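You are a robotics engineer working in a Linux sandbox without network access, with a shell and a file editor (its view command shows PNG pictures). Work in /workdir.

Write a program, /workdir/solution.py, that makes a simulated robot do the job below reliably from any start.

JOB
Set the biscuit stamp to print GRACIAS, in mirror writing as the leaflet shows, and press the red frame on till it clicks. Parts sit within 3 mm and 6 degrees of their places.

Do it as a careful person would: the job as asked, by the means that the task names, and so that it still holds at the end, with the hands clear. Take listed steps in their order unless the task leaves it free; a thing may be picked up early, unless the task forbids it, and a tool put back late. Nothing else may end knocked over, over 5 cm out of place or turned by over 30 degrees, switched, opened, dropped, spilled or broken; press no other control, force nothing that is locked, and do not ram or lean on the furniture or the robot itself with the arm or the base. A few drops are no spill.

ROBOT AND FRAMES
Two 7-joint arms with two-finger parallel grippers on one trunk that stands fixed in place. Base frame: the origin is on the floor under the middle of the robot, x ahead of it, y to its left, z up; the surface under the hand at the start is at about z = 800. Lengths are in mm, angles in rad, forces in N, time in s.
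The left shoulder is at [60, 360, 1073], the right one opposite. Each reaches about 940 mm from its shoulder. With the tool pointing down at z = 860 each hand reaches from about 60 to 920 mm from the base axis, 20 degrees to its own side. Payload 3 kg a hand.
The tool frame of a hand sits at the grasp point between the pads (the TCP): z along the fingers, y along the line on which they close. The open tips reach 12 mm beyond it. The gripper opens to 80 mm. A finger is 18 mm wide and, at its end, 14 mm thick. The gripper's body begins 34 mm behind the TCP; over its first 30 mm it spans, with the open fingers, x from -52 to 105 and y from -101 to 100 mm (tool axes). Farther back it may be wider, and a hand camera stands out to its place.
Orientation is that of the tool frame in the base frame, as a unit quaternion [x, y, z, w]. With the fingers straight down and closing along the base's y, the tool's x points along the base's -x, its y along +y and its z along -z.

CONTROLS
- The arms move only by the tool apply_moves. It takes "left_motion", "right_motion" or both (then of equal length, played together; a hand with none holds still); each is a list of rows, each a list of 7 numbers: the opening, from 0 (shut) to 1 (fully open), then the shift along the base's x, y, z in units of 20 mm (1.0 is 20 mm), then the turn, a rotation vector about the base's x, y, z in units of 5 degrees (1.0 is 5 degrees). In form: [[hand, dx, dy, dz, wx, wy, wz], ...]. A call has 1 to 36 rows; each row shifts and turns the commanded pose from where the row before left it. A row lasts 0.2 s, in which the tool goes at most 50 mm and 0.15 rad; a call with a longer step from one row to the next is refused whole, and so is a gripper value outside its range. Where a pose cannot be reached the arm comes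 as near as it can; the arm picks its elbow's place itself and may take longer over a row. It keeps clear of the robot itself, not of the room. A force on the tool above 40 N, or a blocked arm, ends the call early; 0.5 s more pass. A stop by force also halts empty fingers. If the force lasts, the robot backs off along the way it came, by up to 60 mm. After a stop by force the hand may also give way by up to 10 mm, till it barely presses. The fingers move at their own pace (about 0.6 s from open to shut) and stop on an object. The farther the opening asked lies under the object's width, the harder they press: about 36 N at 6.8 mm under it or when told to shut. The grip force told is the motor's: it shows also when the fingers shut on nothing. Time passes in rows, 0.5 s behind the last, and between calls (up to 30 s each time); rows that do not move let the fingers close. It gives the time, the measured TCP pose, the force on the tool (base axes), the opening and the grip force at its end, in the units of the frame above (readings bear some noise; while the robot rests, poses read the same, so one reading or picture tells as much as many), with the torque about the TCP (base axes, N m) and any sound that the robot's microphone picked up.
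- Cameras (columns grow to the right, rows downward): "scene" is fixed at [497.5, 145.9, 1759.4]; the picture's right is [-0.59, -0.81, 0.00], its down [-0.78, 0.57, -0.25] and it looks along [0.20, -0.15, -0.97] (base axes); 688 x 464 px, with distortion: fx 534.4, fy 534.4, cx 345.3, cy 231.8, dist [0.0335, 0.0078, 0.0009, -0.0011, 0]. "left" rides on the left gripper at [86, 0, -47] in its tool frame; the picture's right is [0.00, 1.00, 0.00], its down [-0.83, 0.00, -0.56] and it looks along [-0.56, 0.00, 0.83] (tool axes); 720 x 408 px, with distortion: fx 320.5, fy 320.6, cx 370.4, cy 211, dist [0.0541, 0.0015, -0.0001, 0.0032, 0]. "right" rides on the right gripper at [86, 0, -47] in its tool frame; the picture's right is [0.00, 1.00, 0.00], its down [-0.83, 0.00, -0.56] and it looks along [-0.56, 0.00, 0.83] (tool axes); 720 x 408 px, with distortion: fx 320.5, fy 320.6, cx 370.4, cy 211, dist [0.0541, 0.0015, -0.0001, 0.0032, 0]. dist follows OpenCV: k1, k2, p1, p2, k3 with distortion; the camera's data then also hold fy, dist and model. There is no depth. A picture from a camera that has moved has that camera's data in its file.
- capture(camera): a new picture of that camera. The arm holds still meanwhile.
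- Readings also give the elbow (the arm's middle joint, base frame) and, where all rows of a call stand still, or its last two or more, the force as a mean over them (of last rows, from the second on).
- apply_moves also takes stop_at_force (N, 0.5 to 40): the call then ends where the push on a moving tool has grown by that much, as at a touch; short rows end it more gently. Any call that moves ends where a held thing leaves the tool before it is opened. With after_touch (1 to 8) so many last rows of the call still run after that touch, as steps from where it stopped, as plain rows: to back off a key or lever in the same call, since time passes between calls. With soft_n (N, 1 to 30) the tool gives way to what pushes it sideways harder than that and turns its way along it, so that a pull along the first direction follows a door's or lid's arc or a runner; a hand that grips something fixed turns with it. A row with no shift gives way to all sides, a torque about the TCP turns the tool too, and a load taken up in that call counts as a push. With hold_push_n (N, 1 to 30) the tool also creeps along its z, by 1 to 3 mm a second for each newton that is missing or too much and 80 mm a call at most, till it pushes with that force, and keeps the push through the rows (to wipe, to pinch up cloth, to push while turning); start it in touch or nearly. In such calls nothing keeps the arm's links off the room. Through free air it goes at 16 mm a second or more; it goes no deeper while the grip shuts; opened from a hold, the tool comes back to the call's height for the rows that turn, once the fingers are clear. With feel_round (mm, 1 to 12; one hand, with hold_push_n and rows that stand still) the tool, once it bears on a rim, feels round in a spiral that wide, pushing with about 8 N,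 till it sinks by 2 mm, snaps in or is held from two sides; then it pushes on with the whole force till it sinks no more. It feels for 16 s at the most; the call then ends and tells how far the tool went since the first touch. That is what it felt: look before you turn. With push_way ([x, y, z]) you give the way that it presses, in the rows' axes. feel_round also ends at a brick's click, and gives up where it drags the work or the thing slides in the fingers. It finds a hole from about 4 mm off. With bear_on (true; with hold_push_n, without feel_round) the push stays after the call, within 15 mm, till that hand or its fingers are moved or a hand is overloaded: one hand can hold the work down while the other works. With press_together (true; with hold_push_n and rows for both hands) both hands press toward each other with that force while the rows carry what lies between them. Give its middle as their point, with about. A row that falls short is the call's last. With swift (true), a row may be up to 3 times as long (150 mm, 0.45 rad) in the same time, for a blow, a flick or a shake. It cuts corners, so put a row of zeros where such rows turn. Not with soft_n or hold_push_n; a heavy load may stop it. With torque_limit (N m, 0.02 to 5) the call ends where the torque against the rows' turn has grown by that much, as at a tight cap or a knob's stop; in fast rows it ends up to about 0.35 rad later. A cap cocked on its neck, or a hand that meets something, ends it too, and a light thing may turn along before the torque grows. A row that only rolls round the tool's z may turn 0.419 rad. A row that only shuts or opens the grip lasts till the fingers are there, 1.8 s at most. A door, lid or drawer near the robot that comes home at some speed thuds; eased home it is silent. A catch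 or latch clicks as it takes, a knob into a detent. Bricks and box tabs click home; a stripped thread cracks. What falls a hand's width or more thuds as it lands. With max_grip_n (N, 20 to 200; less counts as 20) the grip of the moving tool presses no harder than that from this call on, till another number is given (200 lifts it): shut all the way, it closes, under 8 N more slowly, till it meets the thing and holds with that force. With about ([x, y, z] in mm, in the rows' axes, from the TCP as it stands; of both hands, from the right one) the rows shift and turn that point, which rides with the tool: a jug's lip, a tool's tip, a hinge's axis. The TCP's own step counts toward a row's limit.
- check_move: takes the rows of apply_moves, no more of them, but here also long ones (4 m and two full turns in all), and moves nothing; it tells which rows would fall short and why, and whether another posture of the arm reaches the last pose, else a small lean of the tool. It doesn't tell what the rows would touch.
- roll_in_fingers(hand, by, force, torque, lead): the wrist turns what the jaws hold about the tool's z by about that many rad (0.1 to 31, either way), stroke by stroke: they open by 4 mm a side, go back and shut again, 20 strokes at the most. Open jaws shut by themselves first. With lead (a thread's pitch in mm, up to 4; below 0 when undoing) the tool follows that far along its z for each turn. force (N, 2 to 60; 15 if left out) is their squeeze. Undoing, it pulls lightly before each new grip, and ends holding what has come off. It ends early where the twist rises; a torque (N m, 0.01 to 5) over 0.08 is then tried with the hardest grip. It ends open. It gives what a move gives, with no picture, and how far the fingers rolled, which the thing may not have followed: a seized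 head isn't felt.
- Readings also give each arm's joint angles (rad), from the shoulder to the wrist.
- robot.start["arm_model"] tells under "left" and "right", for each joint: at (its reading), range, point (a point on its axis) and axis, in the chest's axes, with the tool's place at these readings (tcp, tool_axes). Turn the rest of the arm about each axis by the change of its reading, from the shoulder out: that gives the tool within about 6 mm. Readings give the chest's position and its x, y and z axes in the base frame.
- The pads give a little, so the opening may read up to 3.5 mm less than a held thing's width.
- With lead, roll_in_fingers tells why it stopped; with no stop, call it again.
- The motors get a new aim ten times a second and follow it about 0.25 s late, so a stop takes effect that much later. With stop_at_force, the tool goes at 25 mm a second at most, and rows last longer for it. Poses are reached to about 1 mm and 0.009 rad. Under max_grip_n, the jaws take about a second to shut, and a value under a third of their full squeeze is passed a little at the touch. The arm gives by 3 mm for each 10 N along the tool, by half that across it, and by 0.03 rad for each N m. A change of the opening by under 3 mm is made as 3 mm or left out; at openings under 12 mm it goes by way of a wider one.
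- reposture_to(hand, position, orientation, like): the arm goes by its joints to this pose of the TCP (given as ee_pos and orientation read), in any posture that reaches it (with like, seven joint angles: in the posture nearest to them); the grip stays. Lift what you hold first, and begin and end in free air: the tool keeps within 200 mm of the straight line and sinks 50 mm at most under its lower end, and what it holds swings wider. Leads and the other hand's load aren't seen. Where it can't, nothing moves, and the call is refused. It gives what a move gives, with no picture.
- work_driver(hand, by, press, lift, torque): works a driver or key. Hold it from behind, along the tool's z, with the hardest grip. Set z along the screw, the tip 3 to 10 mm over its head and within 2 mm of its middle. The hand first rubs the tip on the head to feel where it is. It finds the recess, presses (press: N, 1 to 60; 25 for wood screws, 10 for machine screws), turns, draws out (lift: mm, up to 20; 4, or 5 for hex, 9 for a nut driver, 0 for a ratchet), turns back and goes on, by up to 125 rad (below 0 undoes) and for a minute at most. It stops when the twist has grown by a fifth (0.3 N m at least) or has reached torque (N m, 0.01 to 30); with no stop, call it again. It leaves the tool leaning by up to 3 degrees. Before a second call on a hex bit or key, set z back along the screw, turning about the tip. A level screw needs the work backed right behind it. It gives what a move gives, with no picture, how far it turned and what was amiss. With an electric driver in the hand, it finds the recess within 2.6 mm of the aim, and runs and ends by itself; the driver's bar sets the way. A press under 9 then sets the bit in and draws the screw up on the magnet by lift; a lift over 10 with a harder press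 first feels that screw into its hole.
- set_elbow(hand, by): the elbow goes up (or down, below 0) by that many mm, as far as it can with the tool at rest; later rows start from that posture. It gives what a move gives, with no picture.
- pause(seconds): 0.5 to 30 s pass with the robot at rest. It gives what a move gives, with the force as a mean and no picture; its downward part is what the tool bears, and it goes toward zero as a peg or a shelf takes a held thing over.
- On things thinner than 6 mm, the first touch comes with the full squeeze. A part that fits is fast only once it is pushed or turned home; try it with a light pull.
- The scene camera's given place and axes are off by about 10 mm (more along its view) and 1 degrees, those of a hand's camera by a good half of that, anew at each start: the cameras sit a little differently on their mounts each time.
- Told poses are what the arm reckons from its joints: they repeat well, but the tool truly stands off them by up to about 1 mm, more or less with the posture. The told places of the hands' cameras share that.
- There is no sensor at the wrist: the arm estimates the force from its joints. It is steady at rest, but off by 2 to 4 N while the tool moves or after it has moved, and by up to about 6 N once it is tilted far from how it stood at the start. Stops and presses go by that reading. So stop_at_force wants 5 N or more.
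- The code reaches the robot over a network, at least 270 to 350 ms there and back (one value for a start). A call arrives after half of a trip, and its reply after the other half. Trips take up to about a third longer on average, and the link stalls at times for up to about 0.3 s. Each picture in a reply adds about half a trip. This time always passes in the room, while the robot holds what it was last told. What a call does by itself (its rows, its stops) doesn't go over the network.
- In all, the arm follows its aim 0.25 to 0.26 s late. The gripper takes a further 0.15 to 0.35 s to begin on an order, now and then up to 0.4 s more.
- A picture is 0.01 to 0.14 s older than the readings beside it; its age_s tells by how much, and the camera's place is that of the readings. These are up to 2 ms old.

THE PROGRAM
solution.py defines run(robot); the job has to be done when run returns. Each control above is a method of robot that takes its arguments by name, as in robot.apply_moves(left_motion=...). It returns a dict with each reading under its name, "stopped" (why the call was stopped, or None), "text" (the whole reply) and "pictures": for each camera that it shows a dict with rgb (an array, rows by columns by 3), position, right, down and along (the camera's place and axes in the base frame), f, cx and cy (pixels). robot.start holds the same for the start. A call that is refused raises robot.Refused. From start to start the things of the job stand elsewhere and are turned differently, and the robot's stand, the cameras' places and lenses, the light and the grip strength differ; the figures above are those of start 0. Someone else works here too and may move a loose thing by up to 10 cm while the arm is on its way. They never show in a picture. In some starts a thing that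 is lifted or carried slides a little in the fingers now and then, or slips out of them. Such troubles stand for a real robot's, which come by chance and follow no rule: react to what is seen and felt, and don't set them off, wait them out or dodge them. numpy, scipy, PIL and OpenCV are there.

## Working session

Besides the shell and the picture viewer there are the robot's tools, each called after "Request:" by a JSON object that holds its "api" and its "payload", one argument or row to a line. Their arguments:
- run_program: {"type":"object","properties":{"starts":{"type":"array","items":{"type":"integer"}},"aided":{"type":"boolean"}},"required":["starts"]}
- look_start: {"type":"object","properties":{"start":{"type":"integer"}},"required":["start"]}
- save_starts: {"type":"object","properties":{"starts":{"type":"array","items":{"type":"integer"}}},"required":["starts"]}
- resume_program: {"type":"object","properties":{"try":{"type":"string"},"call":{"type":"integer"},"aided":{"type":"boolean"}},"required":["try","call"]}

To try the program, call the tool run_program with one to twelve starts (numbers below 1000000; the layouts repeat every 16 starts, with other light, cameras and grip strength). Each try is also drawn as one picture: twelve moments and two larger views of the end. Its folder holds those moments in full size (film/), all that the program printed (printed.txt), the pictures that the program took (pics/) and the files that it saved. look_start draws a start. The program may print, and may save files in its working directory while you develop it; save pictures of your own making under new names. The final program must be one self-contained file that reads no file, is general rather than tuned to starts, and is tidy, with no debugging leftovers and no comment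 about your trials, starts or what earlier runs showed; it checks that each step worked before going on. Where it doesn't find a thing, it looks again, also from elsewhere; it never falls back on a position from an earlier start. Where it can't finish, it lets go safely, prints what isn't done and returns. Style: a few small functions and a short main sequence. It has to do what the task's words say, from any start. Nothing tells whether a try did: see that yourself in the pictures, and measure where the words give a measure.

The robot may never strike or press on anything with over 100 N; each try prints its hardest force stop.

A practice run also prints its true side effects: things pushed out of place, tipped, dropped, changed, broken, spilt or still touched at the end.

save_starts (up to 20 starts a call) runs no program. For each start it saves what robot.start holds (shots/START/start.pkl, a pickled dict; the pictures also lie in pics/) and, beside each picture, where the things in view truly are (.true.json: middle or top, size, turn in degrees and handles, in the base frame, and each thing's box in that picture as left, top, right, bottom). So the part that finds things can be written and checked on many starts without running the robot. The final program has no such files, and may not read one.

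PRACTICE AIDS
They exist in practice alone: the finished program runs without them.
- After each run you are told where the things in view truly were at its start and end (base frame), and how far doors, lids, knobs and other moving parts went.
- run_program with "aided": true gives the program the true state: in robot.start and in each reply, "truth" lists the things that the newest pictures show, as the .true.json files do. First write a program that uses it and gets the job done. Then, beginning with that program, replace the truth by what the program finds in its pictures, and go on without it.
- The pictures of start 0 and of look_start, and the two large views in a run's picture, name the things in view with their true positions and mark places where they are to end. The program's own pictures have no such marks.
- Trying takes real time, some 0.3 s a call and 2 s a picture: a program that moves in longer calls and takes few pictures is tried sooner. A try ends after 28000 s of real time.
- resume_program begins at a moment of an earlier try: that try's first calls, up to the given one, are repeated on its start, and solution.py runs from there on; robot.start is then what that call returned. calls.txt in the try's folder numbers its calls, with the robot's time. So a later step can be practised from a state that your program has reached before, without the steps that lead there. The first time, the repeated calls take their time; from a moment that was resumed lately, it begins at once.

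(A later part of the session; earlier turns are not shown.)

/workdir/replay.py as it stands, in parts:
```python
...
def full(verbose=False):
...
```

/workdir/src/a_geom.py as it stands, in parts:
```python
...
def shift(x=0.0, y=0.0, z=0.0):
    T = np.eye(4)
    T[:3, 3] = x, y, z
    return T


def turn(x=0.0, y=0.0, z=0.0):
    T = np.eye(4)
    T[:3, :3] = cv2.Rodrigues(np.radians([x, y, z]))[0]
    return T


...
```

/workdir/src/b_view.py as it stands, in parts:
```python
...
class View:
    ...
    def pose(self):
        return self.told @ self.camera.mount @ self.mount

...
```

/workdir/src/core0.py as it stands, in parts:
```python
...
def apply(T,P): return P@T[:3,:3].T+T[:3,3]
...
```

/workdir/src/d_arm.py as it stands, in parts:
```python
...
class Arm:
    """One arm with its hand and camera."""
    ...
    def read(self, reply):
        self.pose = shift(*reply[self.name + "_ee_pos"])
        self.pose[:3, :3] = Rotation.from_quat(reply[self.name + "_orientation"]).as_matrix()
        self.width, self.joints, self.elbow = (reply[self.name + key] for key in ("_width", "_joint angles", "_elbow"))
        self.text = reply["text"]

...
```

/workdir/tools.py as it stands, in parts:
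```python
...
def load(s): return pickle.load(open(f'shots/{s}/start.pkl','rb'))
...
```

```bash
cd /workdir && cat src/f_job.py
```

```text
# ---------------------------------------------------------------- keeping track of things

def varied(poses, count):
    """A few of the poses whose orientations differ most, with the camera's steepest among them."""
    flat = poses[:, :3, :3].reshape(-1, 9)
    chosen = [poses[:, 2, 0].argmax()]
    while len(chosen) < count:
        chosen.append(norm(flat[:, None] - flat[chosen], axis=2).min(1).argmax())
    return poses[chosen]


def look_round(arm, point, distances, count, relief):
    """Pictures of a point from several sides, as far as the arm gets there."""
    poses, views = arm.lookouts(point, distances, relief), []
    poses = varied(poses, count) if len(poses) else [arm.pose]
    for T in sorted(poses, key=lambda T: arm.side * arm.coordinates(T[None])[0, 5]):
        with suppress(Trouble):
            arm.go(T, relief)
        views.append(arm.look_past_load())
    arm.park(relief)
    return views


class Bench:
    """The arms, and what is known about the things in front of them."""

    def __init__(self, robot):
        self.arms, self.scene = [Arm(robot, name) for name in ("left", "right")], Camera(robot, "scene")
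        self.ground, self.random = Relief(np.full(Relief.SIZE, TABLE + 240, np.float32)), np.random.default_rng(0)
        self.board = self.leaflet = self.block = self.frame = None
        self.loose, self.letters, self.clicked, self.moves = [], set(), False, 0

    def tiles(self):
        return [t for t in self.loose if t.shape is TILE]

    def scenery(self, without=None):
        return [t for t in self.loose + [self.board, self.leaflet] if t is not without]

    def relief(self, *without):
        return self.ground.among([t for t in self.loose if t not in without])

    def seat(self, letters):
        """Count the tiles in these pockets as a part of the block."""
        self.letters, self.block.shape = letters, stamp(letters)

    def varied_merit(self, merit):
        """The more moves have gone by without a letter set, the less the choice of a grasp sticks to its merit."""
        return merit + self.random.uniform(0, np.clip(self.moves / 2 - 2, 0, 3), merit.shape)

    def send(self, arm, goal):
        """Move one arm, with the other out of its way."""
        relief = self.relief()
        for other in self.arms:
            if other is not arm:
                other.park(relief)
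        arm.go(goal, relief)

    def tour(self):
        """Pictures from above with the arms out of the way, and from both hands from several sides."""
        for arm in self.arms:
            arm.rise()
            arm.opening = 0 if arm.load else 80
            arm.park(self.relief())
        views = [self.scene.look()]
        for arm in self.arms:
            arm.mask(views[0])
            views.append(arm.look_past_load())
        board, relief = find_board(views), Relief()
        relief.add(apply(board.pose, corners([box(700, 400, 0, 110)])))
        for y in range(0, 200, 10):
            relief.add(apply(board.pose, corners([((-255, 140 + y, 0), (255, 400, min(1.38 * y + 10, 260)))])))
        for arm in self.arms:
            target = board.place + (0, 90 * arm.side, 0) + self.random.uniform(-20, 20, 3)
            views += look_round(arm, target, (270, 330), 5, relief.among([]))
        return views

    def survey(self):
        """Find everything anew."""
        views, cameras = self.tour(), [self.scene] + [arm.camera for arm in self.arms]
        held = [arm.load for arm in self.arms if arm.load]
        self.board = calibrate(views, cameras)
        self.leaflet, self.loose = find_leaflet(views, self.board), []
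        for name, find in (("block", find_block), ("frame", find_frame)):
            if getattr(self, name) not in held:
                part, agreement = find(views, self.board, self.leaflet, self.scenery())
                note('survey', name, agreement, step_between(np.eye(4), inv(self.board.pose) @ part.pose))
                if agreement < 0.42:
                    raise Trouble("the %s is not to be seen" % name)
                setattr(self, name, part)
                self.loose.append(part)
        self.ground = find_relief(views, self.board, self.leaflet, self.loose)
        found = [self.tile_among([spot], views) for spot in self.spots(views, 0.45)]
        self.loose += [tile for tile in found if tile and tile.letter]
        fit(self.loose + [self.board], views, (5, 4, 3, 3, 2, 2, 1.5), self.scenery(), cameras + views)
        if not held:
            self.read_word(views)
            self.ground = find_relief(views, self.board, self.leaflet, self.loose)
            self.search(views)
        for tile in self.tiles():
            tile.pose = levelled(tile.pose)
        self.ground = find_relief(views, self.board, self.leaflet, self.loose)
        note('SURVEY', ''.join(t.letter or '?' for t in self.tiles()), sorted(self.letters))

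    def spots(self, views, least):
        """Where tiles may lie that are not known yet."""
        known = Relief(np.where(self.ground.heights > TABLE + 100, self.ground.heights, np.float32(TABLE))).among(self.loose)
        return tile_spots(views, self.board, self.leaflet, self.block, known, least)

    def tile_among(self, spots, views):
        """The likeliest tile at one of these spots, or None."""
        relief = Relief().among([self.board, self.block, self.frame])
        found = [find_tile(spot, views, relief, self.scenery()) for spot in spots]
        for (m, t), spot in zip(found, spots):
            if not t or m < 0.85 or not t.letter or lean_of(t.pose) > 5:
                note('  spot', apply(inv(self.board.pose), spot[:3, 3]), m, *([t.letter, apply(inv(self.board.pose) @ t.pose, MIDDLE), lean_of(t.pose)] if t else []))
        return max(found, key=lambda pair: pair[0], default=(0, None))[1]

    def lacking(self):
        """Whether there are too few tiles for the rest of the word."""
        found = Counter(tile.letter for tile in self.tiles())
        wanted = Counter(letter for index, letter in enumerate(WORD) if index not in self.letters)
        return sum((wanted - found).values()) > found[None]

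    def search(self, views):
        """As long as tiles are lacking, look closely at the spots where one may lie."""
        tried = []
        while self.lacking() and len(tried) < 6:
            points = [s[:3, 3] for s in self.spots(views, 0) if all(norm(s[:3, 3] - point) > 15 for point in tried)]
            if not points:
                return
            tried.append(points[0])
            note('CLOSER', apply(inv(self.board.pose), points[0]))
            relief = self.relief()
            arm = max(self.arms, key=lambda arm: len(arm.lookouts(points[0], (180, 230), relief)))
            close = look_round(arm, points[0], (180, 230), 4, relief)
            fit(self.loose + [self.board], close, (4, 3, 2, 2), self.scenery(), close, firmness=(30,) * 6)
            views += close
            self.read_word(views)
            tile = self.tile_among([s for s in self.spots(views, 0) if norm(s[:3, 3] - points[0]) < 30][:2], views)
            self.loose += [tile] if tile else []

    def read_word(self, views):
        """See which letters sit in their pockets. A new word is set so that it stands upright below the leaflet."""
        readings = []
        for block in (Thing(BLOCK, self.block.pose @ turn(z=yaw)) for yaw in (0, 180)):
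            letters = {i for i in range(len(WORD)) if holds(block, i, views, self.scenery(self.block))}
            readings.append((len(letters) + block.pose[:3, 1] @ self.board.pose[:3, 1] / 3, block.pose, letters))
        _, self.block.pose, letters = max(readings, key=lambda reading: reading[0])
        self.seat(letters)
        taken = [T for index in letters for T in pockets(self.block, index)]
        self.loose = [t for t in self.loose if not (t.shape is TILE and taken and sits_at(t, taken, 5, 181))]

    def track(self, arm, thing):
        """Take a close picture, and bring the poses of a resting thing and of the arm's load up to date."""
        view, others = arm.look(), self.scenery(thing)
        if arm.load:
            arm.measure_load(view)
            others.append(arm.load)

        def support(guess):
            tiles = [guess] if thing.shape is TILE else [Thing(TILE, pockets(guess, i)[0]) for i in self.letters]
            return redness(guess, [view]) if thing is self.frame else sum(read_letter(t, [view], others) for t in tiles)

        if thing.shape is TILE:
            guesses = [nudged(thing.pose, np.array([x, y, 0, 0, 0, yaw]))
                       for (x, y), yaw in product([(0, 0), *product((-2, 2), repeat=2)], (0, -12, 12))]
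        else:
            sideways = range(-9, 10, 3) if self.clicked else (-1.5, 1.5)
            guesses = [thing.pose @ shift(x, y) for x, y in [(0, 0), *product(range(-6, 7, 2), sideways)]]
        found, agreement = best_fit(thing.shape, guesses, [view], CLOSE, others, support, firmness=(0.1, 0.1, 30, 10, 10, 0.05))
        note('track', kind(thing), agreement, step_between(thing.pose, found.pose), lean_of(found.pose))
        if agreement < 0.42:
            raise Trouble("the %s is not where it was" % thing.shape.name)
        thing.pose, thing.letter = found.pose, found.letter or thing.letter
        return view

    def inspect(self):
        """Read the word from above, and make sure that it is whole."""
        choices, relief = [], self.relief()
        for arm in self.arms:
            for T in arm.lookouts(self.block.place + self.random.uniform(-15, 15, 3), (170, 220), relief):
                eye = inv(self.block.pose) @ T @ arm.eye
                choices.append((abs(eye[0, 0]) - eye[2, 2] - norm(step_between(arm.pose, T)) / 2000, arm, T))
        _, arm, T = max(choices, key=lambda choice: choice[0])
        with suppress(Trouble):
            self.send(arm, T)
        view = self.track(arm, self.frame if self.clicked else self.block)
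        if self.clicked:
            self.block.pose = self.frame.pose @ shift(z=12)
        self.read_word([view])
        if len(self.letters) < len(WORD):
            raise Trouble("the word is not whole")
        return True


# ---------------------------------------------------------------- handling

def approach(bench, arm, thing, pose):
    """Look at a thing from this pose, and tell whether it is what and where it was taken to be."""
    known = copy(thing)
    bench.send(arm, pose)
    bench.track(arm, thing)
    return thing.letter == known.letter and sits_at(thing, [known.pose], 8, 15)


def take(bench, arm, thing, grasp):
    """Grip a thing and lift it, unless a close look calls for a new plan."""
    arm.opening = grasp.opening
    if not approach(bench, arm, thing, shift(z=45) @ thing.pose @ grasp.pose):
        return
    goal = thing.pose @ grasp.pose
    up = unit((0, 0, 1) - goal[:3, 1] * goal[2, 1])
    arm.slide(shift(*32 * up) @ goal)
    free = arm.lower(goal, 4, 8)
    note('at', free, step_between(goal, arm.pose))
    if not free and norm(step_between(goal, arm.pose)[:3]) > 3:
        raise Trouble("something is in the way of the fingers")
    arm.seize(thing, grasp)
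    bench.loose.remove(thing)
    arm.slide(shift(z=45 + arm.sag()) @ arm.pose)


def release(bench, arm):
    thing, arm.load = arm.load, None
    arm.grip(arm.grasp.opening)
    thing.pose = arm.pose @ arm.hold
    bench.loose.append(thing)
    arm.slide(shift(z=45) @ arm.pose)
    return thing


def set_down(bench, arm, place):
    """Put the load down, and see how it has come to rest."""
    goal = place @ inv(arm.hold)
    bench.send(arm, shift(z=30 + arm.sag()) @ goal)
    free = arm.lower(shift(z=0.5) @ goal, 3, 6)
    note('down', free, step_between(goal, arm.pose))
    if arm.pose[2, 3] - goal[2, 3] > 10:
        raise Trouble("something is in the way of the " + arm.load.shape.name)
    thing = release(bench, arm)
    if thing.shape is TILE:
        thing.pose = settled(thing.pose)
    thing.pose = shift(z=surface(bench.board, thing.place) - apply(thing.pose, thing.shape.corners)[:, 2].min()) @ thing.pose
    bench.track(arm, thing)


def drag(bench, thing):
    """Press a finger tip on a part and draw it into the open."""
    arm, finger, way = plan_drag(thing, bench.arms, bench.board, bench.relief(thing))
    note('DRAG', kind(thing), arm.name, finger.opening, arm.coordinates(finger.pose[None])[0], way)
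    arm.opening = finger.opening
    if not approach(bench, arm, thing, shift(z=28) @ top_of(thing, way) @ finger.pose @ shift(z=-20)):
        return
    goal = top_of(thing, way) @ finger.pose
    arm.slide(shift(z=16) @ goal)
    free = arm.lower(shift(z=-5) @ goal, 1.5, 6)
    note('touch', free, step_between(goal, arm.pose))
    if free or arm.pose[2, 3] > goal[2, 3] + 6:
        raise Trouble("the finger did not come down on the " + thing.shape.name)
    arm.follow([shift(*share * way - (0, 0, 2)) @ arm.pose for share in np.linspace(0, 1, 21)])
    note('dragged', step_between(goal, arm.pose), [l for l in arm.text.split('\n') if l.startswith(arm.name + '_force')])
    thing.pose = shift(*way) @ thing.pose
    arm.slide(shift(z=28) @ arm.pose @ shift(z=-20))
    bench.track(arm, thing)


def hand_over(bench, frame):
    """Pass a frame that is held by its underside or side to the other hand, which takes it by its top."""
    giver, taker = sorted(bench.arms, key=lambda arm: arm.load is not frame)
    giver.measure_load(giver.look())
    pose, grasp = plan_handover(giver, taker, bench.relief())
    note('HANDOVER', giver.name, pose[:3, 3], giver.coordinates((pose @ inv(giver.hold))[None])[0], taker.coordinates((pose @ grasp.pose)[None])[0])
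    bench.send(giver, pose @ inv(giver.hold))
    frame.pose, taker.opening = giver.pose @ giver.hold, 80
    taker.go(frame.pose @ grasp.pose @ shift(z=-60), bench.relief())
    free = taker.lower(frame.pose @ grasp.pose, 5, 10)
    note('at', free, step_between(frame.pose @ grasp.pose, taker.pose))
    taker.seize(frame, grasp)
    giver.load = None
    giver.grip(giver.grasp.opening)
    giver.slide(giver.pose @ shift(z=-60))


def turn_over(bench, frame, least):
    """Bring a frame that lies on its back or side to lie with its top up."""
    if frame in bench.loose:
        choices, merit = offers(bench.arms, frame, bench.relief(frame), least)
        arm, choice = np.unravel_index(bench.varied_merit(merit).argmax(), merit.shape)
        take(bench, bench.arms[arm], frame, choices[choice])
    if frame not in bench.loose:
        hand_over(bench, frame)
        carry(bench, frame, None, set_down)


def carry(bench, thing, goals, finish, least=-np.inf):
    """Take a thing, at a grasp of at least this merit, to a goal or to a place on the way there."""
    relief, holders = bench.relief(thing), [arm for arm in bench.arms if arm.load is thing]
    if thing is bench.frame and (DOWN @ holders[0].hold if holders else thing.pose)[2, 2] < 0.6:
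        return turn_over(bench, thing, least)
    goals = goals or spare_places(thing.shape, bench.board, relief)
    if holders:
        choices, merit = [holders[0].grasp._replace(squared=inv(holders[0].hold), neat=True)], np.zeros((1, 1))
    else:
        choices, merit = offers(bench.arms, thing, relief, least)
    arm, grasp, place, last = plan(thing, holders or bench.arms, choices, bench.varied_merit(merit), goals, bench.board, relief)
    note('PLAN', kind(thing), arm.name, grasp[2:], 180 - lean_of(thing.pose @ grasp.pose), 180 - lean_of(place @ grasp.squared), last)
    if not holders:
        take(bench, arm, thing, grasp)
    if arm.load:
        (finish if last else set_down)(bench, arm, place)


def make_room(bench, thing):
    """Move a part of the stamp away that keeps the hands from a thing."""
    now, zone = ease(bench.arms, thing, bench.relief(thing)), Thing(Shape("zone", [box(100, 100, 0, 40)]), shift(*thing.place))
    parts = [t for t in bench.loose if t is not thing and t.letter in (None, *WORD)]
    for part in sorted(parts, key=lambda t: t is bench.block):
        with suppress(NoWay):
            if ease(bench.arms, thing, bench.relief(thing, part)) > now + 1:
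                note('ROOM', kind(part), 'for', kind(thing))
                return carry(bench, part, spare_places(part.shape, bench.board, bench.relief(part).among([zone])), set_down)
    raise NoWay("nothing can be moved out of the way")


def advance(bench, things, goals=None, finish=set_down):
    """Make one move that brings one of the things nearer to a goal, or without goals, out of the way.

    A secure grasp is best. Where there is none, the thing is drawn into the open or room is made, if that can be done.
    When many such moves have led nowhere, any grasp will do for a while.
    """
    bench.moves += 1
    helps = (drag, make_room) if things and things[0].shape is TILE else (make_room, drag)
    moves = [(carry, t, goals, finish, -4 if bench.moves % 10 < 6 else -np.inf) for t in things]
    moves += [(move, t) for move, t in product(helps, things) if t in bench.loose and t is not bench.block]
    moves += [(carry, t, goals, finish) for t in things]
    for move, *arguments in moves:
        with suppress(NoWay):
            return move(bench, *arguments)
    raise NoWay("no hand can get at a part")


def mate(bench, arm, place, entry, spread):
    """Lower the load to its place in the block, whose rim it passes `entry` above that.

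    Where the load lands on the rim it is tried again a little aside; the height at which it landed
    tells how far the camera misjudged it along the line of sight.
    """
    seat, misses = inv(bench.block.pose) @ place, []

    def tool(height, aside=(0, 0)):
        return bench.block.pose @ shift(*aside, height) @ seat @ inv(arm.hold)

    def height():
        return arm.pose[2, 3] - tool(0)[2, 3]

    bench.send(arm, tool(entry + 34))
    for attempt in range(12):
        view = bench.track(arm, bench.block)
        ray = unit(arm.load.place - view.pose[:3, 3]) @ bench.block.pose[:3, :3]
        aside = np.mean(misses[-3:] or [0]) * ray[:2] * ray[2] / (ray[2] ** 2 + 0.05)
        aside += spread * np.sqrt(attempt) * np.array([1.5 * np.cos(2.4 * attempt), np.sin(2.4 * attempt)])
        arm.slide(tool(entry + 20, aside))
        for level, step in ((entry + 6, 5), (entry + 2.5, 3), (-2, 1.5)):
            if not arm.lower(tool(level, aside), step, 6):
                break
        if 1.5 < height() < entry - 3:
            arm.lower(shift(z=-height() - 2) @ arm.pose, 1, 10)
        note('MATE', attempt, aside, step_between(tool(0), arm.pose) @ np.kron(np.eye(2), bench.block.pose[:3, :3]))
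        if height() < 2.5:
            return
        misses += [height() - entry + 0.5] * int(abs(height() - entry) < 3)
        arm.slide(tool(entry + 34))
    thing = arm.load
    carry(bench, thing, None, set_down)
    raise Trouble("the %s does not go into its place" % thing.shape.name)


def insert(bench, arm, place):
    """Set the tile in the hand into its pocket, and see that it sits there."""
    index = min(range(len(WORD)), key=lambda i: norm(step_between(pockets(bench.block, i)[0], place)[:3]))
    mate(bench, arm, place, 9, 0.35)
    bench.loose.remove(release(bench, arm))
    bench.seat(bench.letters | {index})
    if not holds(bench.block, index, [bench.track(arm, bench.block)], bench.scenery(bench.block)):
        raise Trouble("the letter %s does not sit in its pocket" % WORD[index])
    bench.moves = 0


def press(bench, arm, place):
    """Set the frame in the hand over the letters and press it till it clicks."""
    mate(bench, arm, place, 12, 0.7)
    for force in (30, 34, 37):
        arm.lower(shift(z=-14) @ arm.pose, 1, force)
        bench.clicked = "snap" in arm.text or "click" in arm.text
        note('PRESS', force, bench.clicked, step_between(place @ inv(arm.hold), arm.pose))
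        if bench.clicked:
            release(bench, arm).pose = seats(bench.block)[0]
            return
    raise Trouble("the frame does not click")


# ---------------------------------------------------------------- the job

def strays(bench):
    """What is left in a hand, or has come to lie on the block."""
    def on_block(thing):
        return (abs(apply(inv(bench.block.pose) @ thing.pose, thing.shape.points))[:, :2] < (93, 26)).all(1).any()

    return [arm.load for arm in bench.arms if arm.load] or [t for t in bench.loose if t is not bench.block and on_block(t)]


def place_block(bench):
    """Move a block that is tilted, overhangs or is hard to reach to a better place."""
    block, bare = bench.block, bench.ground.among([])
    for _ in range(4):
        level = lean_of(block.pose) < 2.5 and np.ptp(surface(bench.board, apply(block.pose, 0.95 * BLOCK.corners))) == 0
        if level and handy(bench.arms, block.pose, bare):
            return
        places = [T for T in level_places(BLOCK, bench.board, bench.relief(block))[:40] if handy(bench.arms, T, bare)]
        if level and not places:
            return
        advance(bench, [block], places[:16])


def set_letter(bench, index):
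    """Bring a tile with this letter of the word into its pocket. Tiles that can't be read are stood up first."""
    for _ in range(10):
        if index in bench.letters:
            return
        right, unread = ([t for t in bench.tiles() if t.letter == letter] for letter in (WORD[index], None))
        if not right + unread:
            raise Trouble("no tile with the letter %s is to be seen" % WORD[index])
        try:
            advance(bench, sorted(right, key=lambda t: -t.pose[2, 2]), pockets(bench.block, index), insert)
        except NoWay:
            advance(bench, unread)
    raise Trouble("the letter %s is not set" % WORD[index])


def press_frame(bench):
    for _ in range(5):
        advance(bench, [bench.frame], seats(bench.block), press)
        if bench.clicked:
            return
    raise Trouble("the frame is not on")


def assemble(bench):
    """Look at everything, and go on with the job from where it stands."""
    if bench.clicked:
        return True
    bench.survey()
    if strays(bench):
        advance(bench, strays(bench))
        return False
    with suppress(NoWay):
        place_block(bench)
    for index in range(len(WORD)):
        set_letter(bench, index)
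    bench.inspect()
    press_frame(bench)
    return True


def let_go(bench, arm):
    """Lower what the hand holds, however it sits there, onto a free spot."""
    if arm.load:
        goal = shift(*free_spots(bench.board, bench.relief(), 1)[0]) @ DOWN
        bench.send(arm, shift(z=120) @ goal)
        arm.lower(shift(z=14) @ goal, 4, 6)
        release(bench, arm)


def withdraw(bench):
    for arm in bench.arms:
        arm.rise()
        let_go(bench, arm)
        arm.park(bench.relief())
    return True


def persist(step, bench, rounds):
    """Repeat a step till it tells that it is done; whatever goes wrong only ends a round."""
    for _ in range(rounds):
        try:
            if step(bench):
                return True
        except Exception as trouble:
            print("Trouble:", trouble)
            trouble_note(trouble)
    return False


def report(bench, checked):
    missing = [letter for index, letter in enumerate(WORD) if index not in bench.letters]
    if missing:
        print("Not seen in their pockets:", " ".join(missing))
    if not bench.clicked:
        print("Not done: the frame is not pressed on.")
    else:
        print("Done: the word is set and the frame has clicked on." if checked else "The frame has clicked on, unchecked by eye.")


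def run(robot):
    bench = Bench(robot)
    checked = persist(assemble, bench, ROUNDS) and persist(Bench.inspect, bench, 3)
    persist(withdraw, bench, 3)
    report(bench, checked)
```

```bash
cd /workdir; ls runs | tail -12; ls runs/041_start317; cat runs/041_start317/notes.txt | head -80; cat src/z_dev.py; cat resume.txt; cat ed.py
```

```text
038_start315
038_start316
038_start317
038_start318
038_start319
039_start317
040_start317
041_start317
041_start326
041_start327
041_start331
041_start333
calls.txt
film
film.png
log.pkl
notes.txt
pics
printed.txt
solution.py
30/12 73s survey block 0.65 [19.0 -173.2 26.7 -0.3 -0.4 -180.0]
30/12 73s survey frame 0.82 [232.6 -166.8 -12.9 0.4 -0.2 176.4]
30/12 73s   spot [-166.0 149.0 3.3] 0.69 None [-166.2 153.3 -3.4] 88.89
30/12 73s CLOSER [-165.0 148.0 3.1]
40/16 128s   spot [-166.0 150.0 3.1] 0.77 None [-166.4 153.1 -3.5] 89.97
40/16 128s SURVEY PIGSECUAR? ()
40/16 128s PLAN block left (56 68 1.80 True) 20.03 19.88 True
42/17 146s track block 0.23 [6.3 -1.3 0.0 -0.0 0.1 -0.1] 0.32
42/17 146s TROUBLE the block is not where it was
70/30 214s survey block 0.69 [-29.3 -193.6 26.8 0.4 -0.3 -179.8]
70/30 214s survey frame 0.76 [232.4 -167.2 -12.5 0.2 0.3 176.5]
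70/30 214s   spot [156.0 37.0 15.0] 0.82 G [156.8 36.8 10.7] 0.67
70/30 214s   spot [-166.0 151.0 3.0] 0.64 None [-166.3 152.8 -3.4] 90.07
70/30 214s CLOSER [-166.0 151.0 3.2]
80/34 269s   spot [-166.0 152.0 3.3] 0.79 None [-166.3 152.9 -3.3] 89.69
80/34 269s SURVEY IPGSAUCER? ()
80/34 269s PLAN block right (35 57 4.00 False) 20.07 20.02 True
82/35 285s track block 0.83 [0.5 0.6 0.0 0.1 -0.0 -0.1] 0.43
84/35 290s at True [0.1 -0.5 -0.0 0.0 0.1 -0.3]
85/35 292s width 34.90 35
89/35 304s down False [0.2 0.7 127.2 0.1 0.0 0.1]
89/35 304s TROUBLE something is in the way of the block
108/44 342s survey frame 0.79 [232.2 -167.0 -11.9 0.3 0.1 176.4]
108/44 342s   spot [-540.7 -25.4 339.3] 0.62
108/44 342s   spot [-173.0 -137.0 15.1] 0.75 C [-173.4 -136.1 11.3] 1.05
108/44 342s   spot [-177.0 -94.0 15.1] 0.85 R [-177.5 -93.2 11.0] 1.54
108/44 342s   spot [-161.0 147.0 3.0] 0.70 None [-165.4 152.3 -3.9] 92.09
108/44 342s SURVEY IGPESACRU ()
108/44 342s PLAN block right (35 57 4.00 True) 4.89 20.13 True
110/44 367s down False [1.2 -0.7 129.8 -0.4 -0.3 -0.2]
110/44 367s TROUBLE something is in the way of the block
129/53 403s survey frame 0.78 [232.2 -167.0 -11.8 0.2 -0.4 176.4]
129/53 403s   spot [-539.9 -24.7 338.2] 0.62
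129/53 403s   spot [-134.0 59.0 15.0] 0.69 E [-135.1 58.1 8.6] 6.47
129/53 403s   spot [-190.0 -27.0 15.0] 0.83 U [-189.4 -25.3 10.9] 0.79
129/53 403s   spot [-177.0 -94.0 15.0] 0.78 R [-177.6 -92.7 10.8] 0.54
129/53 403s   spot [-162.0 147.0 3.0] 0.81 None [-165.2 152.9 -5.0] 90.03
129/53 403s SURVEY IGPSAEUR ()
129/53 403s PLAN block right (35 57 4.00 True) 4.93 20.07 True
131/53 423s down False [0.1 0.5 129.7 -0.2 -0.2 -0.1]
131/53 423s TROUBLE something is in the way of the block
152/62 465s survey frame 0.80 [232.5 -167.3 -12.1 0.0 0.1 176.6]
152/62 465s   spot [-540.3 -24.2 338.1] 0.62
152/62 465s   spot [-177.0 -94.0 15.0] 0.74 R [-177.4 -92.5 10.3] 5.73
152/62 465s   spot [-173.0 -137.0 15.0] 0.76 C [-173.8 -135.3 9.1] 0.46
152/62 465s   spot [157.0 37.0 15.0] 0.84 G [156.9 36.7 10.3] 1.28
152/62 465s   spot [-135.0 59.0 15.1] 0.81 E [-134.9 59.2 10.5] 0.78
152/62 465s   spot [-190.0 -29.0 15.0] 0.80 U [-189.2 -25.5 10.0] 0.86
152/62 465s   spot [196.0 219.0 3.0] 0.62
152/62 465s   spot [-165.0 149.0 3.1] 0.78 None [-165.1 152.1 -3.3] 90.54
152/62 465s SURVEY IPRCGESAU ()
152/62 465s PLAN block right (35 57 4.00 True) 4.89 20.06 True
154/62 493s down False [-0.7 1.1 129.7 0.0 -0.3 0.2]
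154/62 493s TROUBLE something is in the way of the block
174/71 532s survey frame 0.81 [232.1 -166.9 -11.8 0.3 -0.3 176.4]
174/71 532s   spot [-539.5 -24.0 339.5] 0.62
174/71 532s   spot [-134.0 59.0 14.9] 0.84 E [-134.0 59.6 11.4] 0.50
174/71 532s   spot [-176.0 -94.0 15.1] 0.76 R [-177.5 -92.7 10.9] 0.73
174/71 532s   spot [-190.0 -26.0 15.0] 0.80 U [-189.4 -25.3 11.1] 0.90
174/71 532s   spot [-169.0 -137.0 15.2] 0.76 C [-173.8 -135.8 11.4] 1.92
174/71 532s   spot [-163.0 148.0 2.8] 0.82 None [-165.2 152.9 -4.9] 89.93
174/71 532s SURVEY IGEPSARUC ()
174/71 532s PLAN block right (35 57 4.00 True) 5.23 20.14 True
176/71 555s down False [-0.4 -0.0 130.9 -0.1 -0.2 0.0]
176/71 555s TROUBLE something is in the way of the block
195/80 592s survey frame 0.78 [232.5 -167.3 -12.1 0.1 -0.0 176.4]
195/80 592s   spot [-540.3 -25.2 338.3] 0.62
195/80 592s   spot [-177.0 -94.0 15.1] 0.77 R [-177.6 -92.9 11.0] 0.82
195/80 592s   spot [-163.0 148.0 2.8] 0.81 None [-165.1 153.3 -5.3] 90.16
195/80 592s SURVEY IGPSEAUR ()
195/80 592s PLAN block right (35 57 4.00 True) 4.90 20.10 True
197/80 611s down False [0.3 0.6 131.5 -0.3 -0.0 0.1]
197/80 611s TROUBLE something is in the way of the block
215/89 652s survey frame 0.81 [232.6 -167.1 -12.0 -0.1 -0.3 176.5]
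215/89 652s   spot [-540.0 -24.9 338.7] 0.62
215/89 652s   spot [-135.0 59.0 15.0] 0.71 None [-135.2 58.4 9.3] 105.39
215/89 652s   spot [-189.0 -27.0 15.0] 0.83 U [-189.2 -24.9 10.7] 0.76
215/89 652s   spot [-163.0 148.0 3.0] 0.77 None [-165.2 148.4 4.4] 90.01
215/89 652s   spot [-166.0 -141.0 3.0] 0.79 C [-173.5 -136.6 9.7] 0.12
215/89 652s SURVEY IPSGAUC ()


import pickle, traceback, os
LOG, NOTES, LAST, MATES = [], [], {}, []
def note(*a):
    def f(x):
        if isinstance(x, (tuple, list)): return '(' + ' '.join(map(f, x)) + ')'
        if isinstance(x, np.ndarray): return '[' + ' '.join('%.1f' % v for v in x.ravel()) + ']'
        return '%.2f' % x if isinstance(x, float) else str(x)
    if a[0] == 'MATE': MATES.append((len(LOG) - 1, LAST['r']))
    NOTES.append('%d/%d %.0fs ' % (LAST.get('n', 0), len(LOG) - 1, LAST.get('clock', 0)) + ' '.join(map(f, a)))
def trouble_note(t):
    note('TROUBLE', t)
    if not isinstance(t, Trouble): note(traceback.format_exc())
    elif 'did not get where' in str(t): note('  text', LAST['r']['text'].replace('\n', ' | '), LAST.get('goal'))
def kind(t): return 'tile ' + (t.letter or '?') if t.shape is TILE else t.shape.name
class Overtime(BaseException): pass
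class Spy:
    def __init__(s, robot): s.robot, s.start, s.Refused = robot, robot.start, robot.Refused
    def __getattr__(s, name):
        def call(**k):
            LAST['n'] = LAST.get('n', 0) + 1
            if LAST.get('clock', 0) - s.start.get('clock', 0) > 1700: raise Overtime()
            r = getattr(s.robot, name)(**k)
            LAST['clock'] = r.get('clock', LAST.get('clock', 0))
            if name == 'capture':
                b = LAST['bench']; c = [a.camera for a in b.arms] + [b.scene]
                ts = b.loose + [a.load for a in b.arms if a.load]
                st = dict(things=[(kind(t), t.pose, t.letter) for t in ts], clicked=b.clicked, seated=sorted(b.letters),
                          grasps={a.name: tuple(a.grasp) if a.grasp else None for a in b.arms}, cams={x.name: (x.mount, tuple(x.cast)) for x in c},
                          arms={a.name: (a.width, a.hold if a.load else None, ts.index(a.load) if a.load else None) for a in b.arms},
                          fixed=(b.board.pose, b.leaflet.pose) if b.leaflet else None)
                pic = dict(r['pictures'][k['camera']]); pic['rgb'] = cv2.imencode('.png', pic['rgb'])[1]
                LOG.append(dict(cam=k['camera'], pic=pic, truth=r.get('truth'), r=LAST.get('r'), st=st, n=LAST['n']))
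            else:
                LAST['r'] = {a: v for a, v in r.items() if a not in ('pictures', 'truth')}
                odd = [l for l in r['text'].split('\n') if any(w in l.lower() for w in ('reach', 'heard', 'click', 'thud', 'slip', 'blocked', 'leant')) and not l.startswith('stopped')]
                if any('leant' in l for l in odd): note('  elbows', np.array(r['left_elbow']), np.array(r['right_elbow']), np.array(r['left_ee_pos']), np.array(r['right_ee_pos']), r['left_joint angles'][2], r['right_joint angles'][2])
                if odd or r['stopped'] and 'changed by as much' not in r['stopped']: note('  !', name, str(r['stopped'])[:70], [l[:90] for l in odd])
            return r
        return call
_go = Arm.go
def _spy_go(self, goal, relief):
    LAST['goal'] = self.coordinates(goal[None])[0]; _go(self, goal, relief)
Arm.go = _spy_go
_run, _init = run, Bench.__init__
def _spy_init(self, robot):
    LAST['bench'] = self; now = robot.start
    if now.get('clock', 0) > 1:
        name = min((l.split() for l in open('/workdir/resume.txt')), key=lambda w: abs(float(w[1]) - now['clock']))[0]
        robot.start = pickle.load(open('/workdir/runs/%s/log.pkl' % name, 'rb'))['start']; LAST['start'] = robot.start
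    _init(self, robot)
    if now.get('clock', 0) > 1:
        self.ground = Relief(np.full(Relief.SIZE, TABLE + 70, np.float32))
        for a in self.arms: a.read(now); a.aim, a.settled = a.pose, 0
Bench.__init__ = _spy_init
def run(robot):
    try:
        _run(Spy(robot))
    except (Exception, Overtime):
        note(traceback.format_exc()); print(traceback.format_exc()[-150:])
    finally:
        pickle.dump(dict(log=LOG, mates=MATES, start={k: v for k, v in LAST.get('start', robot.start).items()}), open('log.pkl', 'wb'))
        import resource; note('peak MB', resource.getrusage(0).ru_maxrss // 1024)
        open('notes.txt', 'w').write('\n'.join(NOTES) + '\n')
025_start1 1086.5
025_start2 880.5
025_start4 1186.3
025_start11 1431.2
def edit(f,*pairs):
    s=open('/workdir/src/'+f).read()
    for a,b in pairs:
        assert s.count(a)==1,(f,a,s.count(a)); s=s.replace(a,b)
    open('/workdir/src/'+f,'w').write(s)
def between(f,a,b):
    s=open('/workdir/src/'+f).read(); i=s.index(a); return s[i:s.index(b,i)]
```

```bash
cd /workdir && sed -n 30,75p runs/041_start317/calls.txt | cut -c1-220; cat t16.py; cat t74.py; cat t71.py
```

```text
30 73.0 s reposture_to
31 104.8 s apply_moves
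32 105.1 s capture
33 109.9 s apply_moves
34 110.1 s capture
35 114.7 s apply_moves
36 115.0 s capture
37 119.7 s apply_moves
38 120.0 s capture
39 125.8 s apply_moves
40 127.7 s reposture_to
41 145.9 s apply_moves
42 146.2 s capture
43 148.3 s apply_moves
44 154.8 s apply_moves
45 155.2 s capture
46 155.6 s capture
47 156.1 s capture
48 161.8 s apply_moves
49 162.1 s capture
50 165.8 s apply_moves
51 166.1 s capture
52 170.6 s apply_moves
53 170.9 s capture
54 174.5 s apply_moves
55 174.7 s capture
56 178.3 s apply_moves
57 179.7 s reposture_to
58 179.9 s capture
59 185.7 s apply_moves
60 189.1 s apply_moves
61 189.4 s capture
62 194.0 s apply_moves
63 194.2 s capture
64 197.6 s apply_moves
65 197.9 s capture
66 201.4 s apply_moves
67 201.7 s capture
68 206.2 s apply_moves
69 206.5 s capture
70 213.9 s apply_moves
71 242.9 s apply_moves
72 243.2 s capture
73 248.0 s apply_moves
74 248.3 s capture
75 252.8 s apply_moves
from off import *
import sys
S=lib('a_geom b_view c_find d_arm e_plan'); S.note=lambda *a:None
ims=[]
for a in sys.argv[1:]:
    run,k=a.split(':'); v,arm,things,fx=logged(S,run,int(k))
    im=zoom(S,v,things,(160,0,560,400),1) if arm else cv2.resize(zoom(S,v,things,(112,0,576,464),1),(400,400)); cv2.putText(im,a[4:],(5,15),0,.5,(255,255,0)); ims.append(im)
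while len(ims)%4: ims.append(ims[0]*0)
cv2.imwrite('v/a.png',np.concatenate([np.concatenate(ims[i:i+4],1) for i in range(0,len(ims),4)])[...,::-1])
from replay import *
S=full()
for run,ks in (('041_start326',(13,14,15,39)),('041_start327',(52,))):
    D=data(run)
    class R: start=D['start']
    for k in ks:
        l=D['log'][k]; a=S.Arm(R,l['cam']); a.read(l['r']); w,e,f=a.posture(a.pose[None])
        m=R.start['arm_model'][a.name]; T=np.eye(4); pts=[]
        for j in range(7):
            p,ax=np.array(m['point'][j]),np.array(m['axis'][j]); pts.append(S.apply(T,p)+R.start['chest position'])
            T=T@S.shift(*p)@S.turn(*np.degrees(a.joints[j]-m['at'][j])*ax)@S.shift(*-p)
        lf=l['st']['fixed'][1]
        print(run,k,a.name,a.coordinates(a.pose[None])[0].round(),'joints',np.round(a.joints,2),'\n   elbow',np.round(a.elbow),'model',e[0].round(),'wrist',pts[4].round(),pts[5].round(),pts[6].round(),'model',w[0].round(),'slack',a.slack(a.pose[None]).round(),'\n   leaflet top',S.apply(lf,[(210,163,0),(-210,163,0)]).round().tolist())
        edge=S.apply(lf,np.c_[np.linspace(-210,210,85),np.full(85,163),np.zeros(85)]); q=np.linspace(pts[3],pts[5],41); d=np.linalg.norm(q[:,None]-edge,axis=2); i,j=np.unravel_index(d.argmin(),d.shape); print('   nearest',d.min().round(),i,(edge[j]-q[i]).round())
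from replay import *
import glob
S=full(); rows=[]; strays=[]
for f in sorted(glob.glob('runs/03[3-5]*/log.pkl')):
    D=pickle.load(open(f,'rb'))
    class R: start=D['start']
    arms={n:S.Arm(R,n) for n in ('left','right')}
    for k,l in enumerate(D['log']):
        if l['cam']=='scene' or not l['st']['fixed'] or not l['r']: continue
        lf=l['st']['fixed'][1]; edge=S.apply(lf,np.c_[np.linspace(-210,210,85),np.full(85,163),np.zeros(85)])
        a=arms[l['cam']]; a.read(l['r']); w,e,_=a.posture(a.pose[None]); E=np.array(a.elbow)
        def d(p,q): return np.linalg.norm(np.linspace(p,q,40)[:,None]-edge,axis=2).min()
        rows.append((min(d(a.shoulder,E),d(E,w[0])),d(a.shoulder,E),d(E,w[0]),min(d(a.shoulder,e[0]),d(e[0],w[0])),a.joints[2]*a.side,np.linalg.norm(E-e[0]),f[5:17],k,a.name,a.pose[:3,3].round().tolist()))
rows.sort(key=lambda r:r[0])
print(len(rows))
for r in rows[:25]: print('real %.0f (upper %.0f fore %.0f) model %.0f j3*side %.2f off %.0f'%r[:6],*r[6:])
print(np.percentile([r[4] for r in rows],(1,10,30,50,70,90,99)).round(2), np.percentile([r[5] for r in rows],(10,50,90,99)).round())
```

```bash
cd /workdir && export OMP_NUM_THREADS=1 OPENBLAS_NUM_THREADS=1; python3 t74.py; grep -h -B1 -A1 "leant\|blocked" runs/041_start32[67]/notes.txt | cut -c1-260; python3 - <<'E'
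import pickle,numpy as np
D=pickle.load(open('runs/041_start326/log.pkl','rb'))
m=D['start']['arm_model']
for n in m:
    print(n)
    for k in m[n]: print(' ',k,np.round(m[n][k],2).tolist())
E
```

```text
041_start326 13 left [ 509.  318.  912.    0.   10. -180.] joints [ 0.11  0.05 -0.02  2.43  0.02  0.83 -3.07] 
   elbow [ 159.  351. 1384.] model [ 159.  351. 1384.] wrist [ 458.  324. 1131.] [ 458.  324. 1131.] [ 526.  318. 1010.] model [ 458.  324. 1131.] slack [17.] 
   leaflet top [[222.0, 269.0, 1061.0], [223.0, -151.0, 1059.0]]
   nearest 216.0 27 [-139.  -64. -152.]
041_start326 14 left [440. 312. 964.  20. -15. -90.] joints [ 0.16 -0.38  0.05  2.82 -0.68  0.62 -0.81] 
   elbow [  19.  362. 1397.] model [  20.  368. 1397.] wrist [ 323.  302. 1156.] [ 323.  302. 1156.] [ 415.  279. 1054.] model [ 325.  305. 1157.] slack [12.] 
   leaflet top [[222.0, 269.0, 1061.0], [223.0, -151.0, 1059.0]]
   nearest 142.0 38 [ -86.  -36. -106.]
041_start326 15 left [519. 319. 909.   0.  34.  -0.] joints [ 0.13  0.32 -0.06  2.05  0.05  1.36  0.04] 
   elbow [ 236.  342. 1347.] model [ 236.  347. 1348.] wrist [ 562.  321. 1129.] [ 562.  321. 1129.] [575. 318. 991.] model [ 562.  323. 1129.] slack [54.] 
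   leaflet top [[222.0, 269.0, 1061.0], [223.0, -151.0, 1059.0]]
   nearest 254.0 15 [-137.  -65. -204.]
041_start326 39 left [ 651.   -9.  878.    0.    0. -150.] joints [ 0.3   0.7   0.31  1.59 -0.25  0.89 -1.91] 
   elbow [ 304.  258. 1264.] model [ 282.  221. 1268.] wrist [ 584.   47. 1085.] [ 584.   47. 1085.] [650.  -9. 977.] model [ 576.   37. 1085.] slack [26.] 
   leaflet top [[222.0, 269.0, 1061.0], [223.0, -151.0, 1059.0]]
   nearest 215.0 5 [-117.   -2. -180.]
041_start327 52 right [584.  70. 970.   0. -34. 180.] joints [ 0.88  0.37 -0.18  1.98 -0.77  0.46 -1.78] 
   elbow [ 192. -224. 1339.] model [ 204. -236. 1339.] wrist [ 454.  -17. 1132.] [ 454.  -17. 1132.] [ 528.   70. 1053.] model [ 459.  -18. 1135.] slack [5.] 
   leaflet top [[321.0, 267.0, 1061.0], [317.0, -153.0, 1060.0]]
   nearest 140.0 33 [ -90.    0. -108.]
33/13 104s   elbows [4.2 333.0 1394.1] [153.1 -379.1 1384.9] [445.2 311.5 976.7] [619.9 -480.2 1130.1] 0.29 -0.04
33/13 104s   ! apply_moves stopped in row 18 (left hand): the arm was blocked (forearm on somethi (the left forearm leant on something, up to 46 N)
34/13 105s   elbows [10.9 332.0 1395.0] [153.1 -379.1 1384.9] [440.6 312.2 964.4] [619.9 -480.1 1130.0] 0.30 -0.04
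34/13 105s   ! apply_moves stopped in row 2 (left hand): the arm was blocked (forearm on somethin (the left forearm leant on something, up to 32 N)
35/13 107s   elbows [19.2 362.2 1397.0] [153.1 -379.1 1384.9] [440.3 312.0 964.3] [619.9 -480.1 1130.0] 0.05 -0.04
35/13 107s   ! reposture_to None (the left forearm leant on something, up to 5 N)
41/16 125s   spot [249.0 114.0 2.1] 0.84 None [249.4 114.7 -3.6] 88.93
--
157/38 374s   elbows [202.9 350.0 1365.9] [154.1 -381.9 1384.9] [474.9 317.2 818.0] [620.2 -480.6 1128.9] 0.12 0.11
157/38 374s   ! apply_moves None (the left forearm leant on something, up to 5 N)
157/38 374s at True [0.3 -0.6 -0.4 0.4 -0.1 -0.1]
--
235/51 569s   elbows [154.0 379.0 1385.0] [192.0 -223.1 1337.9] [620.2 479.9 1130.0] [584.5 70.7 969.6] -0.12 -0.18
235/51 569s   ! apply_moves None (the right forearm leant on something, up to 7 N)
236/51 570s   elbows [154.0 379.0 1385.0] [192.1 -224.0 1339.0] [620.3 480.1 1130.0] [583.8 69.8 969.8] -0.12 -0.18
236/51 570s   ! apply_moves None (the right forearm leant on something, up to 6 N)
237/52 570s track frame 0.88 [1.4 0.7 -0.1 -0.0 -0.0 0.1] 0.49
left
  at [0.22, -0.2, 0.12, 2.06, 0.02, 1.28, 0.33]
  range [[-2.86, 2.86], [-1.73, 1.73], [-2.86, 2.86], [0.1, 3.04], [-2.86, 2.86], [-0.58, 3.12], [-3.65, 2.08]]
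  point [[60.0, 360.0, 0.0], [60.0, 360.0, 0.0], [0.1, 373.5, 310.0], [76.3, 346.2, 325.9], [445.7, 216.8, 293.1], [445.7, 216.8, 293.1], [528.7, 188.3, 185.9]]
  axis [[0.0, 0.0, -1.0], [0.22, 0.98, 0.0], [0.19, -0.04, -0.98], [0.33, 0.94, 0.02], [-0.9, 0.31, 0.29], [0.33, 0.95, 0.0], [0.0, -0.0, 1.0]]Traceback (most recent call last):
  File "<stdin>", line 6, in <module>
    return _wrapfunc(a, 'round', decimals=decimals, out=out)
    return _wrapit(obj, method, *args, **kwds)
    result = getattr(arr, method)(*args, **kwds)
numpy._core._exceptions._UFuncOutputCastingError: Cannot cast ufunc 'multiply' output from dtype('float64') to dtype('bool') with casting rule 'same_kind'
```

```bash
cd /workdir && export OMP_NUM_THREADS=1 OPENBLAS_NUM_THREADS=1; cat > t75.py <<'E'
from replay import *
import glob
S=full(); rows=[]
for f in sorted(glob.glob('runs/03[3-5]*/log.pkl')+glob.glob('runs/041*/log.pkl')):
    D=pickle.load(open(f,'rb'))
    class R: start=D['start']
    arms={n:S.Arm(R,n) for n in ('left','right')}
    for k,l in enumerate(D['log']):
        if l['cam']=='scene' or not l['st']['fixed'] or not l['r']: continue
        lf=l['st']['fixed'][1]; edge=S.apply(lf,np.c_[np.linspace(-210,210,85),np.full(85,163),np.zeros(85)])
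        a=arms[l['cam']]; a.read(l['r'])
        m=R.start['arm_model'][a.name]; T=np.eye(4); pts=[]; axes=[]
        for j in range(7):
            p,ax=np.array(m['point'][j]),np.array(m['axis'][j]); pts.append(S.apply(T,p)+R.start['chest position']); axes.append(T[:3,:3]@ax)
            T=T@S.shift(*p)@S.turn(*np.degrees(a.joints[j]-m['at'][j])*ax)@S.shift(*-p)
        z=-axes[4]; y=axes[5]; x=np.cross(y,z); e=(edge-pts[4])@np.c_[x,y,z]
        d=np.hypot(np.hypot(e[:,0],e[:,1]),np.maximum(0,np.maximum(e[:,2],-300-e[:,2]))); i=d.argmin()
        rows.append((d[i],e[i].round(),f[5:17],k,a.name,round(a.joints[4],2),'leant' in l['r']['text'],a.pose[:3,3].round()))
rows.sort(key=lambda r:r[0])
for r in rows[:30]: print('%.0f'%r[0],*r[1:])
E
python3 t75.py; grep -n "^1[45][0-9]/3[6-9]" runs/041_start326/notes.txt | cut -c1-200; grep -n "LEAFLET\|def find_leaflet" -A3 src/c_find.py src/b_view.py | head -70; sed -n '/^def find_relief/,/^def /p' src/c_find.py
```

```text
44 [  -8.   42. -309.] 034_start216 19 right 0.21 False [ 792. -322.  956.]
74 [ -27.  -21. -366.] 035_start212 28 right 0.07 False [ 747. -144.  988.]
78 [  55.   55. -282.] 034_start216 15 right 0.12 False [ 699. -365.  907.]
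81 [ -78.  -10. -318.] 033_start202 22 right -0.13 False [ 795. -265.  996.]
83 [ -81.   -7. -320.] 033_start213 36 right -0.11 False [ 793. -262.  996.]
86 [   7.  -24. -383.] 033_start208 71 right 0.41 False [752. -71. 959.]
94 [  44.   -2. -383.] 035_start217 35 right 0.18 False [ 778. -242.  974.]
94 [ -23.  -30. -386.] 033_start213 38 right -0.43 False [ 699. -157.  973.]
96 [ -23.  -35. -386.] 033_start202 24 right -0.45 False [ 696. -158.  975.]
97 [  64.   64. -335.] 033_start208 96 right -0.25 False [ 773. -344.  909.]
100 [ -59.  -14. -380.] 033_start213 74 right -0.21 False [ 680. -161.  994.]
100 [  98.  -23. -305.] 034_start216 20 right 0.12 False [ 806. -248.  912.]
101 [  82.  -51. -329.] 033_start208 97 right -0.31 False [ 754. -314.  905.]
103 [  46.  -12. -391.] 033_start208 120 right 0.15 False [ 743. -204.  973.]
103 [ -58.  -12. -384.] 033_start213 88 right -0.21 False [ 675. -168.  999.]
112 [   8.  -55. -397.] 033_start213 86 right -0.4 False [ 722. -132.  972.]
114 [  -1.   57. -399.] 033_start208 37 right 0.33 False [ 743. -244.  989.]
114 [ 114.    2. -274.] 033_start213 63 right 0.08 False [ 782. -291.  876.]
121 [ -36.  -39. -409.] 033_start208 75 right 0.35 False [ 736.  -75. 1001.]
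123 [ 112.   51. -292.] 033_start211 33 right 0.46 False [ 760. -152.  889.]
126 [-126.   10.  -37.] 041_start317 34 right 0.49 False [ 458. -171.  959.]
127 [  93.  -82. -326.] 034_start210 18 right -0.53 False [ 812. -323.  907.]
129 [-127.  -17.  -28.] 033_start205 16 right 0.69 False [ 460. -169.  960.]
129 [ 113.   20. -359.] 034_start210 15 right 0.08 False [ 665. -338.  918.]
131 [ 123.   44. -312.] 033_start213 44 right 0.03 False [ 784. -351.  916.]
132 [-129.  -24.  -26.] 041_start333 16 right 0.77 False [ 459. -172.  959.]
132 [-129.  -27.  -25.] 035_start221 16 right 0.77 False [ 461. -170.  960.]
134 [ -85.  -41. -395.] 033_start208 79 right 0.36 False [ 750.  -94. 1018.]
134 [ 105.  -83. -297.] 033_start213 42 right -0.28 False [ 786. -311.  906.]
134 [ 118.   62. -311.] 033_start213 16 right 0.16 False [ 783. -350.  916.]
69:146/36 351s load 0.62 [-0.3 -0.0 0.3 -0.1 0.0 0.0] alt 0.67 [-0.9 0.8 1.0] 0.62
70:146/36 351s track block 0.78 [-0.4 0.1 0.0 -0.1 -0.0 0.0] 0.29
71:150/36 360s MATE 1 [-0.2 0.2] [-0.3 -0.3 0.1 -0.1 0.2 -0.1]
72:153/37 363s track block 0.82 [0.1 -0.3 0.0 -0.0 -0.0 -0.0] 0.29
73:153/37 363s PLAN tile ? left (26 38 0.00 True) 20.00 0.00 False
74:155/38 369s track tile ? 0.74 [0.2 -0.7 -0.0 0.0 -0.0 -0.3] 89.98
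75:157/38 374s   elbows [202.9 350.0 1365.9] [154.1 -381.9 1384.9] [474.9 317.2 818.0] [620.2 -480.6 1128.9] 0.12 0.11
76:157/38 374s   ! apply_moves None (the left forearm leant on something, up to 5 N)
77:157/38 374s at True [0.3 -0.6 -0.4 0.4 -0.1 -0.1]
78:158/38 375s width 25.20 26
src/c_find.py:69:def find_leaflet(views, board):
src/c_find.py-70-    """The leaflet, which leans back from a foot behind the board."""
src/c_find.py-71-    def standing(x, y):
src/c_find.py-72-        return board.pose @ shift(x, y, -9) @ turn(52.4) @ shift(0, 163)
--
src/c_find.py:80:    leaflet = Thing(LEAFLET, standing(x, y))
src/c_find.py-81-    fit([leaflet], views, (5, 3, 2, 2), [board], firmness=(0.3, 0.3, 10, 10, 10, 0.3))
src/c_find.py-82-    return leaflet
src/c_find.py-83-
--
src/b_view.py:193:LEAFLET = Shape("leaflet", [box(210, 163, -1, 0)], ring(210, 163, 0), 10, lambda v: 150 * v.warmth)
src/b_view.py-194-TILE = Shape("tile", [box(8.9, 12.9, 0.1, 11), box(8.9, 10.9, 10, 21)],
src/b_view.py-195-             ring(8.9, 12.9, 0.1) + ring(8.9, 12.95, 11)[1::2] + ring(8.9, 10.95, 21)
src/b_view.py-196-             + posts(8.95, 12.95, 0, 11) + posts(8.95, 10.95, 11, 21), 1.5)
def find_relief(views, board, leaflet, things):
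    """All that stands about but for these things: what is small counts as low, what is wide or unseen as tall."""
    relief, movable = bare_relief(board, leaflet), Relief().among([*things, leaflet])
    cells = grid(*(low + np.arange(2, size, 4) for low, size in zip(Relief.CORNER, Relief.SIZE)), TABLE)
    filled = movable.under(cells, movable.wide) == TABLE
    for level, width, overhang, height in ((16, 3, 0, 44), (45, 13, 2, 120)):
        points = cells + (0, 0, level)
        unseen = ~np.any([view.shows(view.project(points)) for view in views], 0)
        filled &= (mostly(gather(views, foreign, points)) > 0.45) | unseen
        filled = cv2.dilate(cv2.erode(np.uint8(filled), np.ones((width, width))), np.ones((width + 2 * overhang,) * 2)) > 0
        relief.heights = np.maximum(relief.heights, np.float32(TABLE + height * np.kron(filled, np.ones((4, 4)))))
    return relief
```

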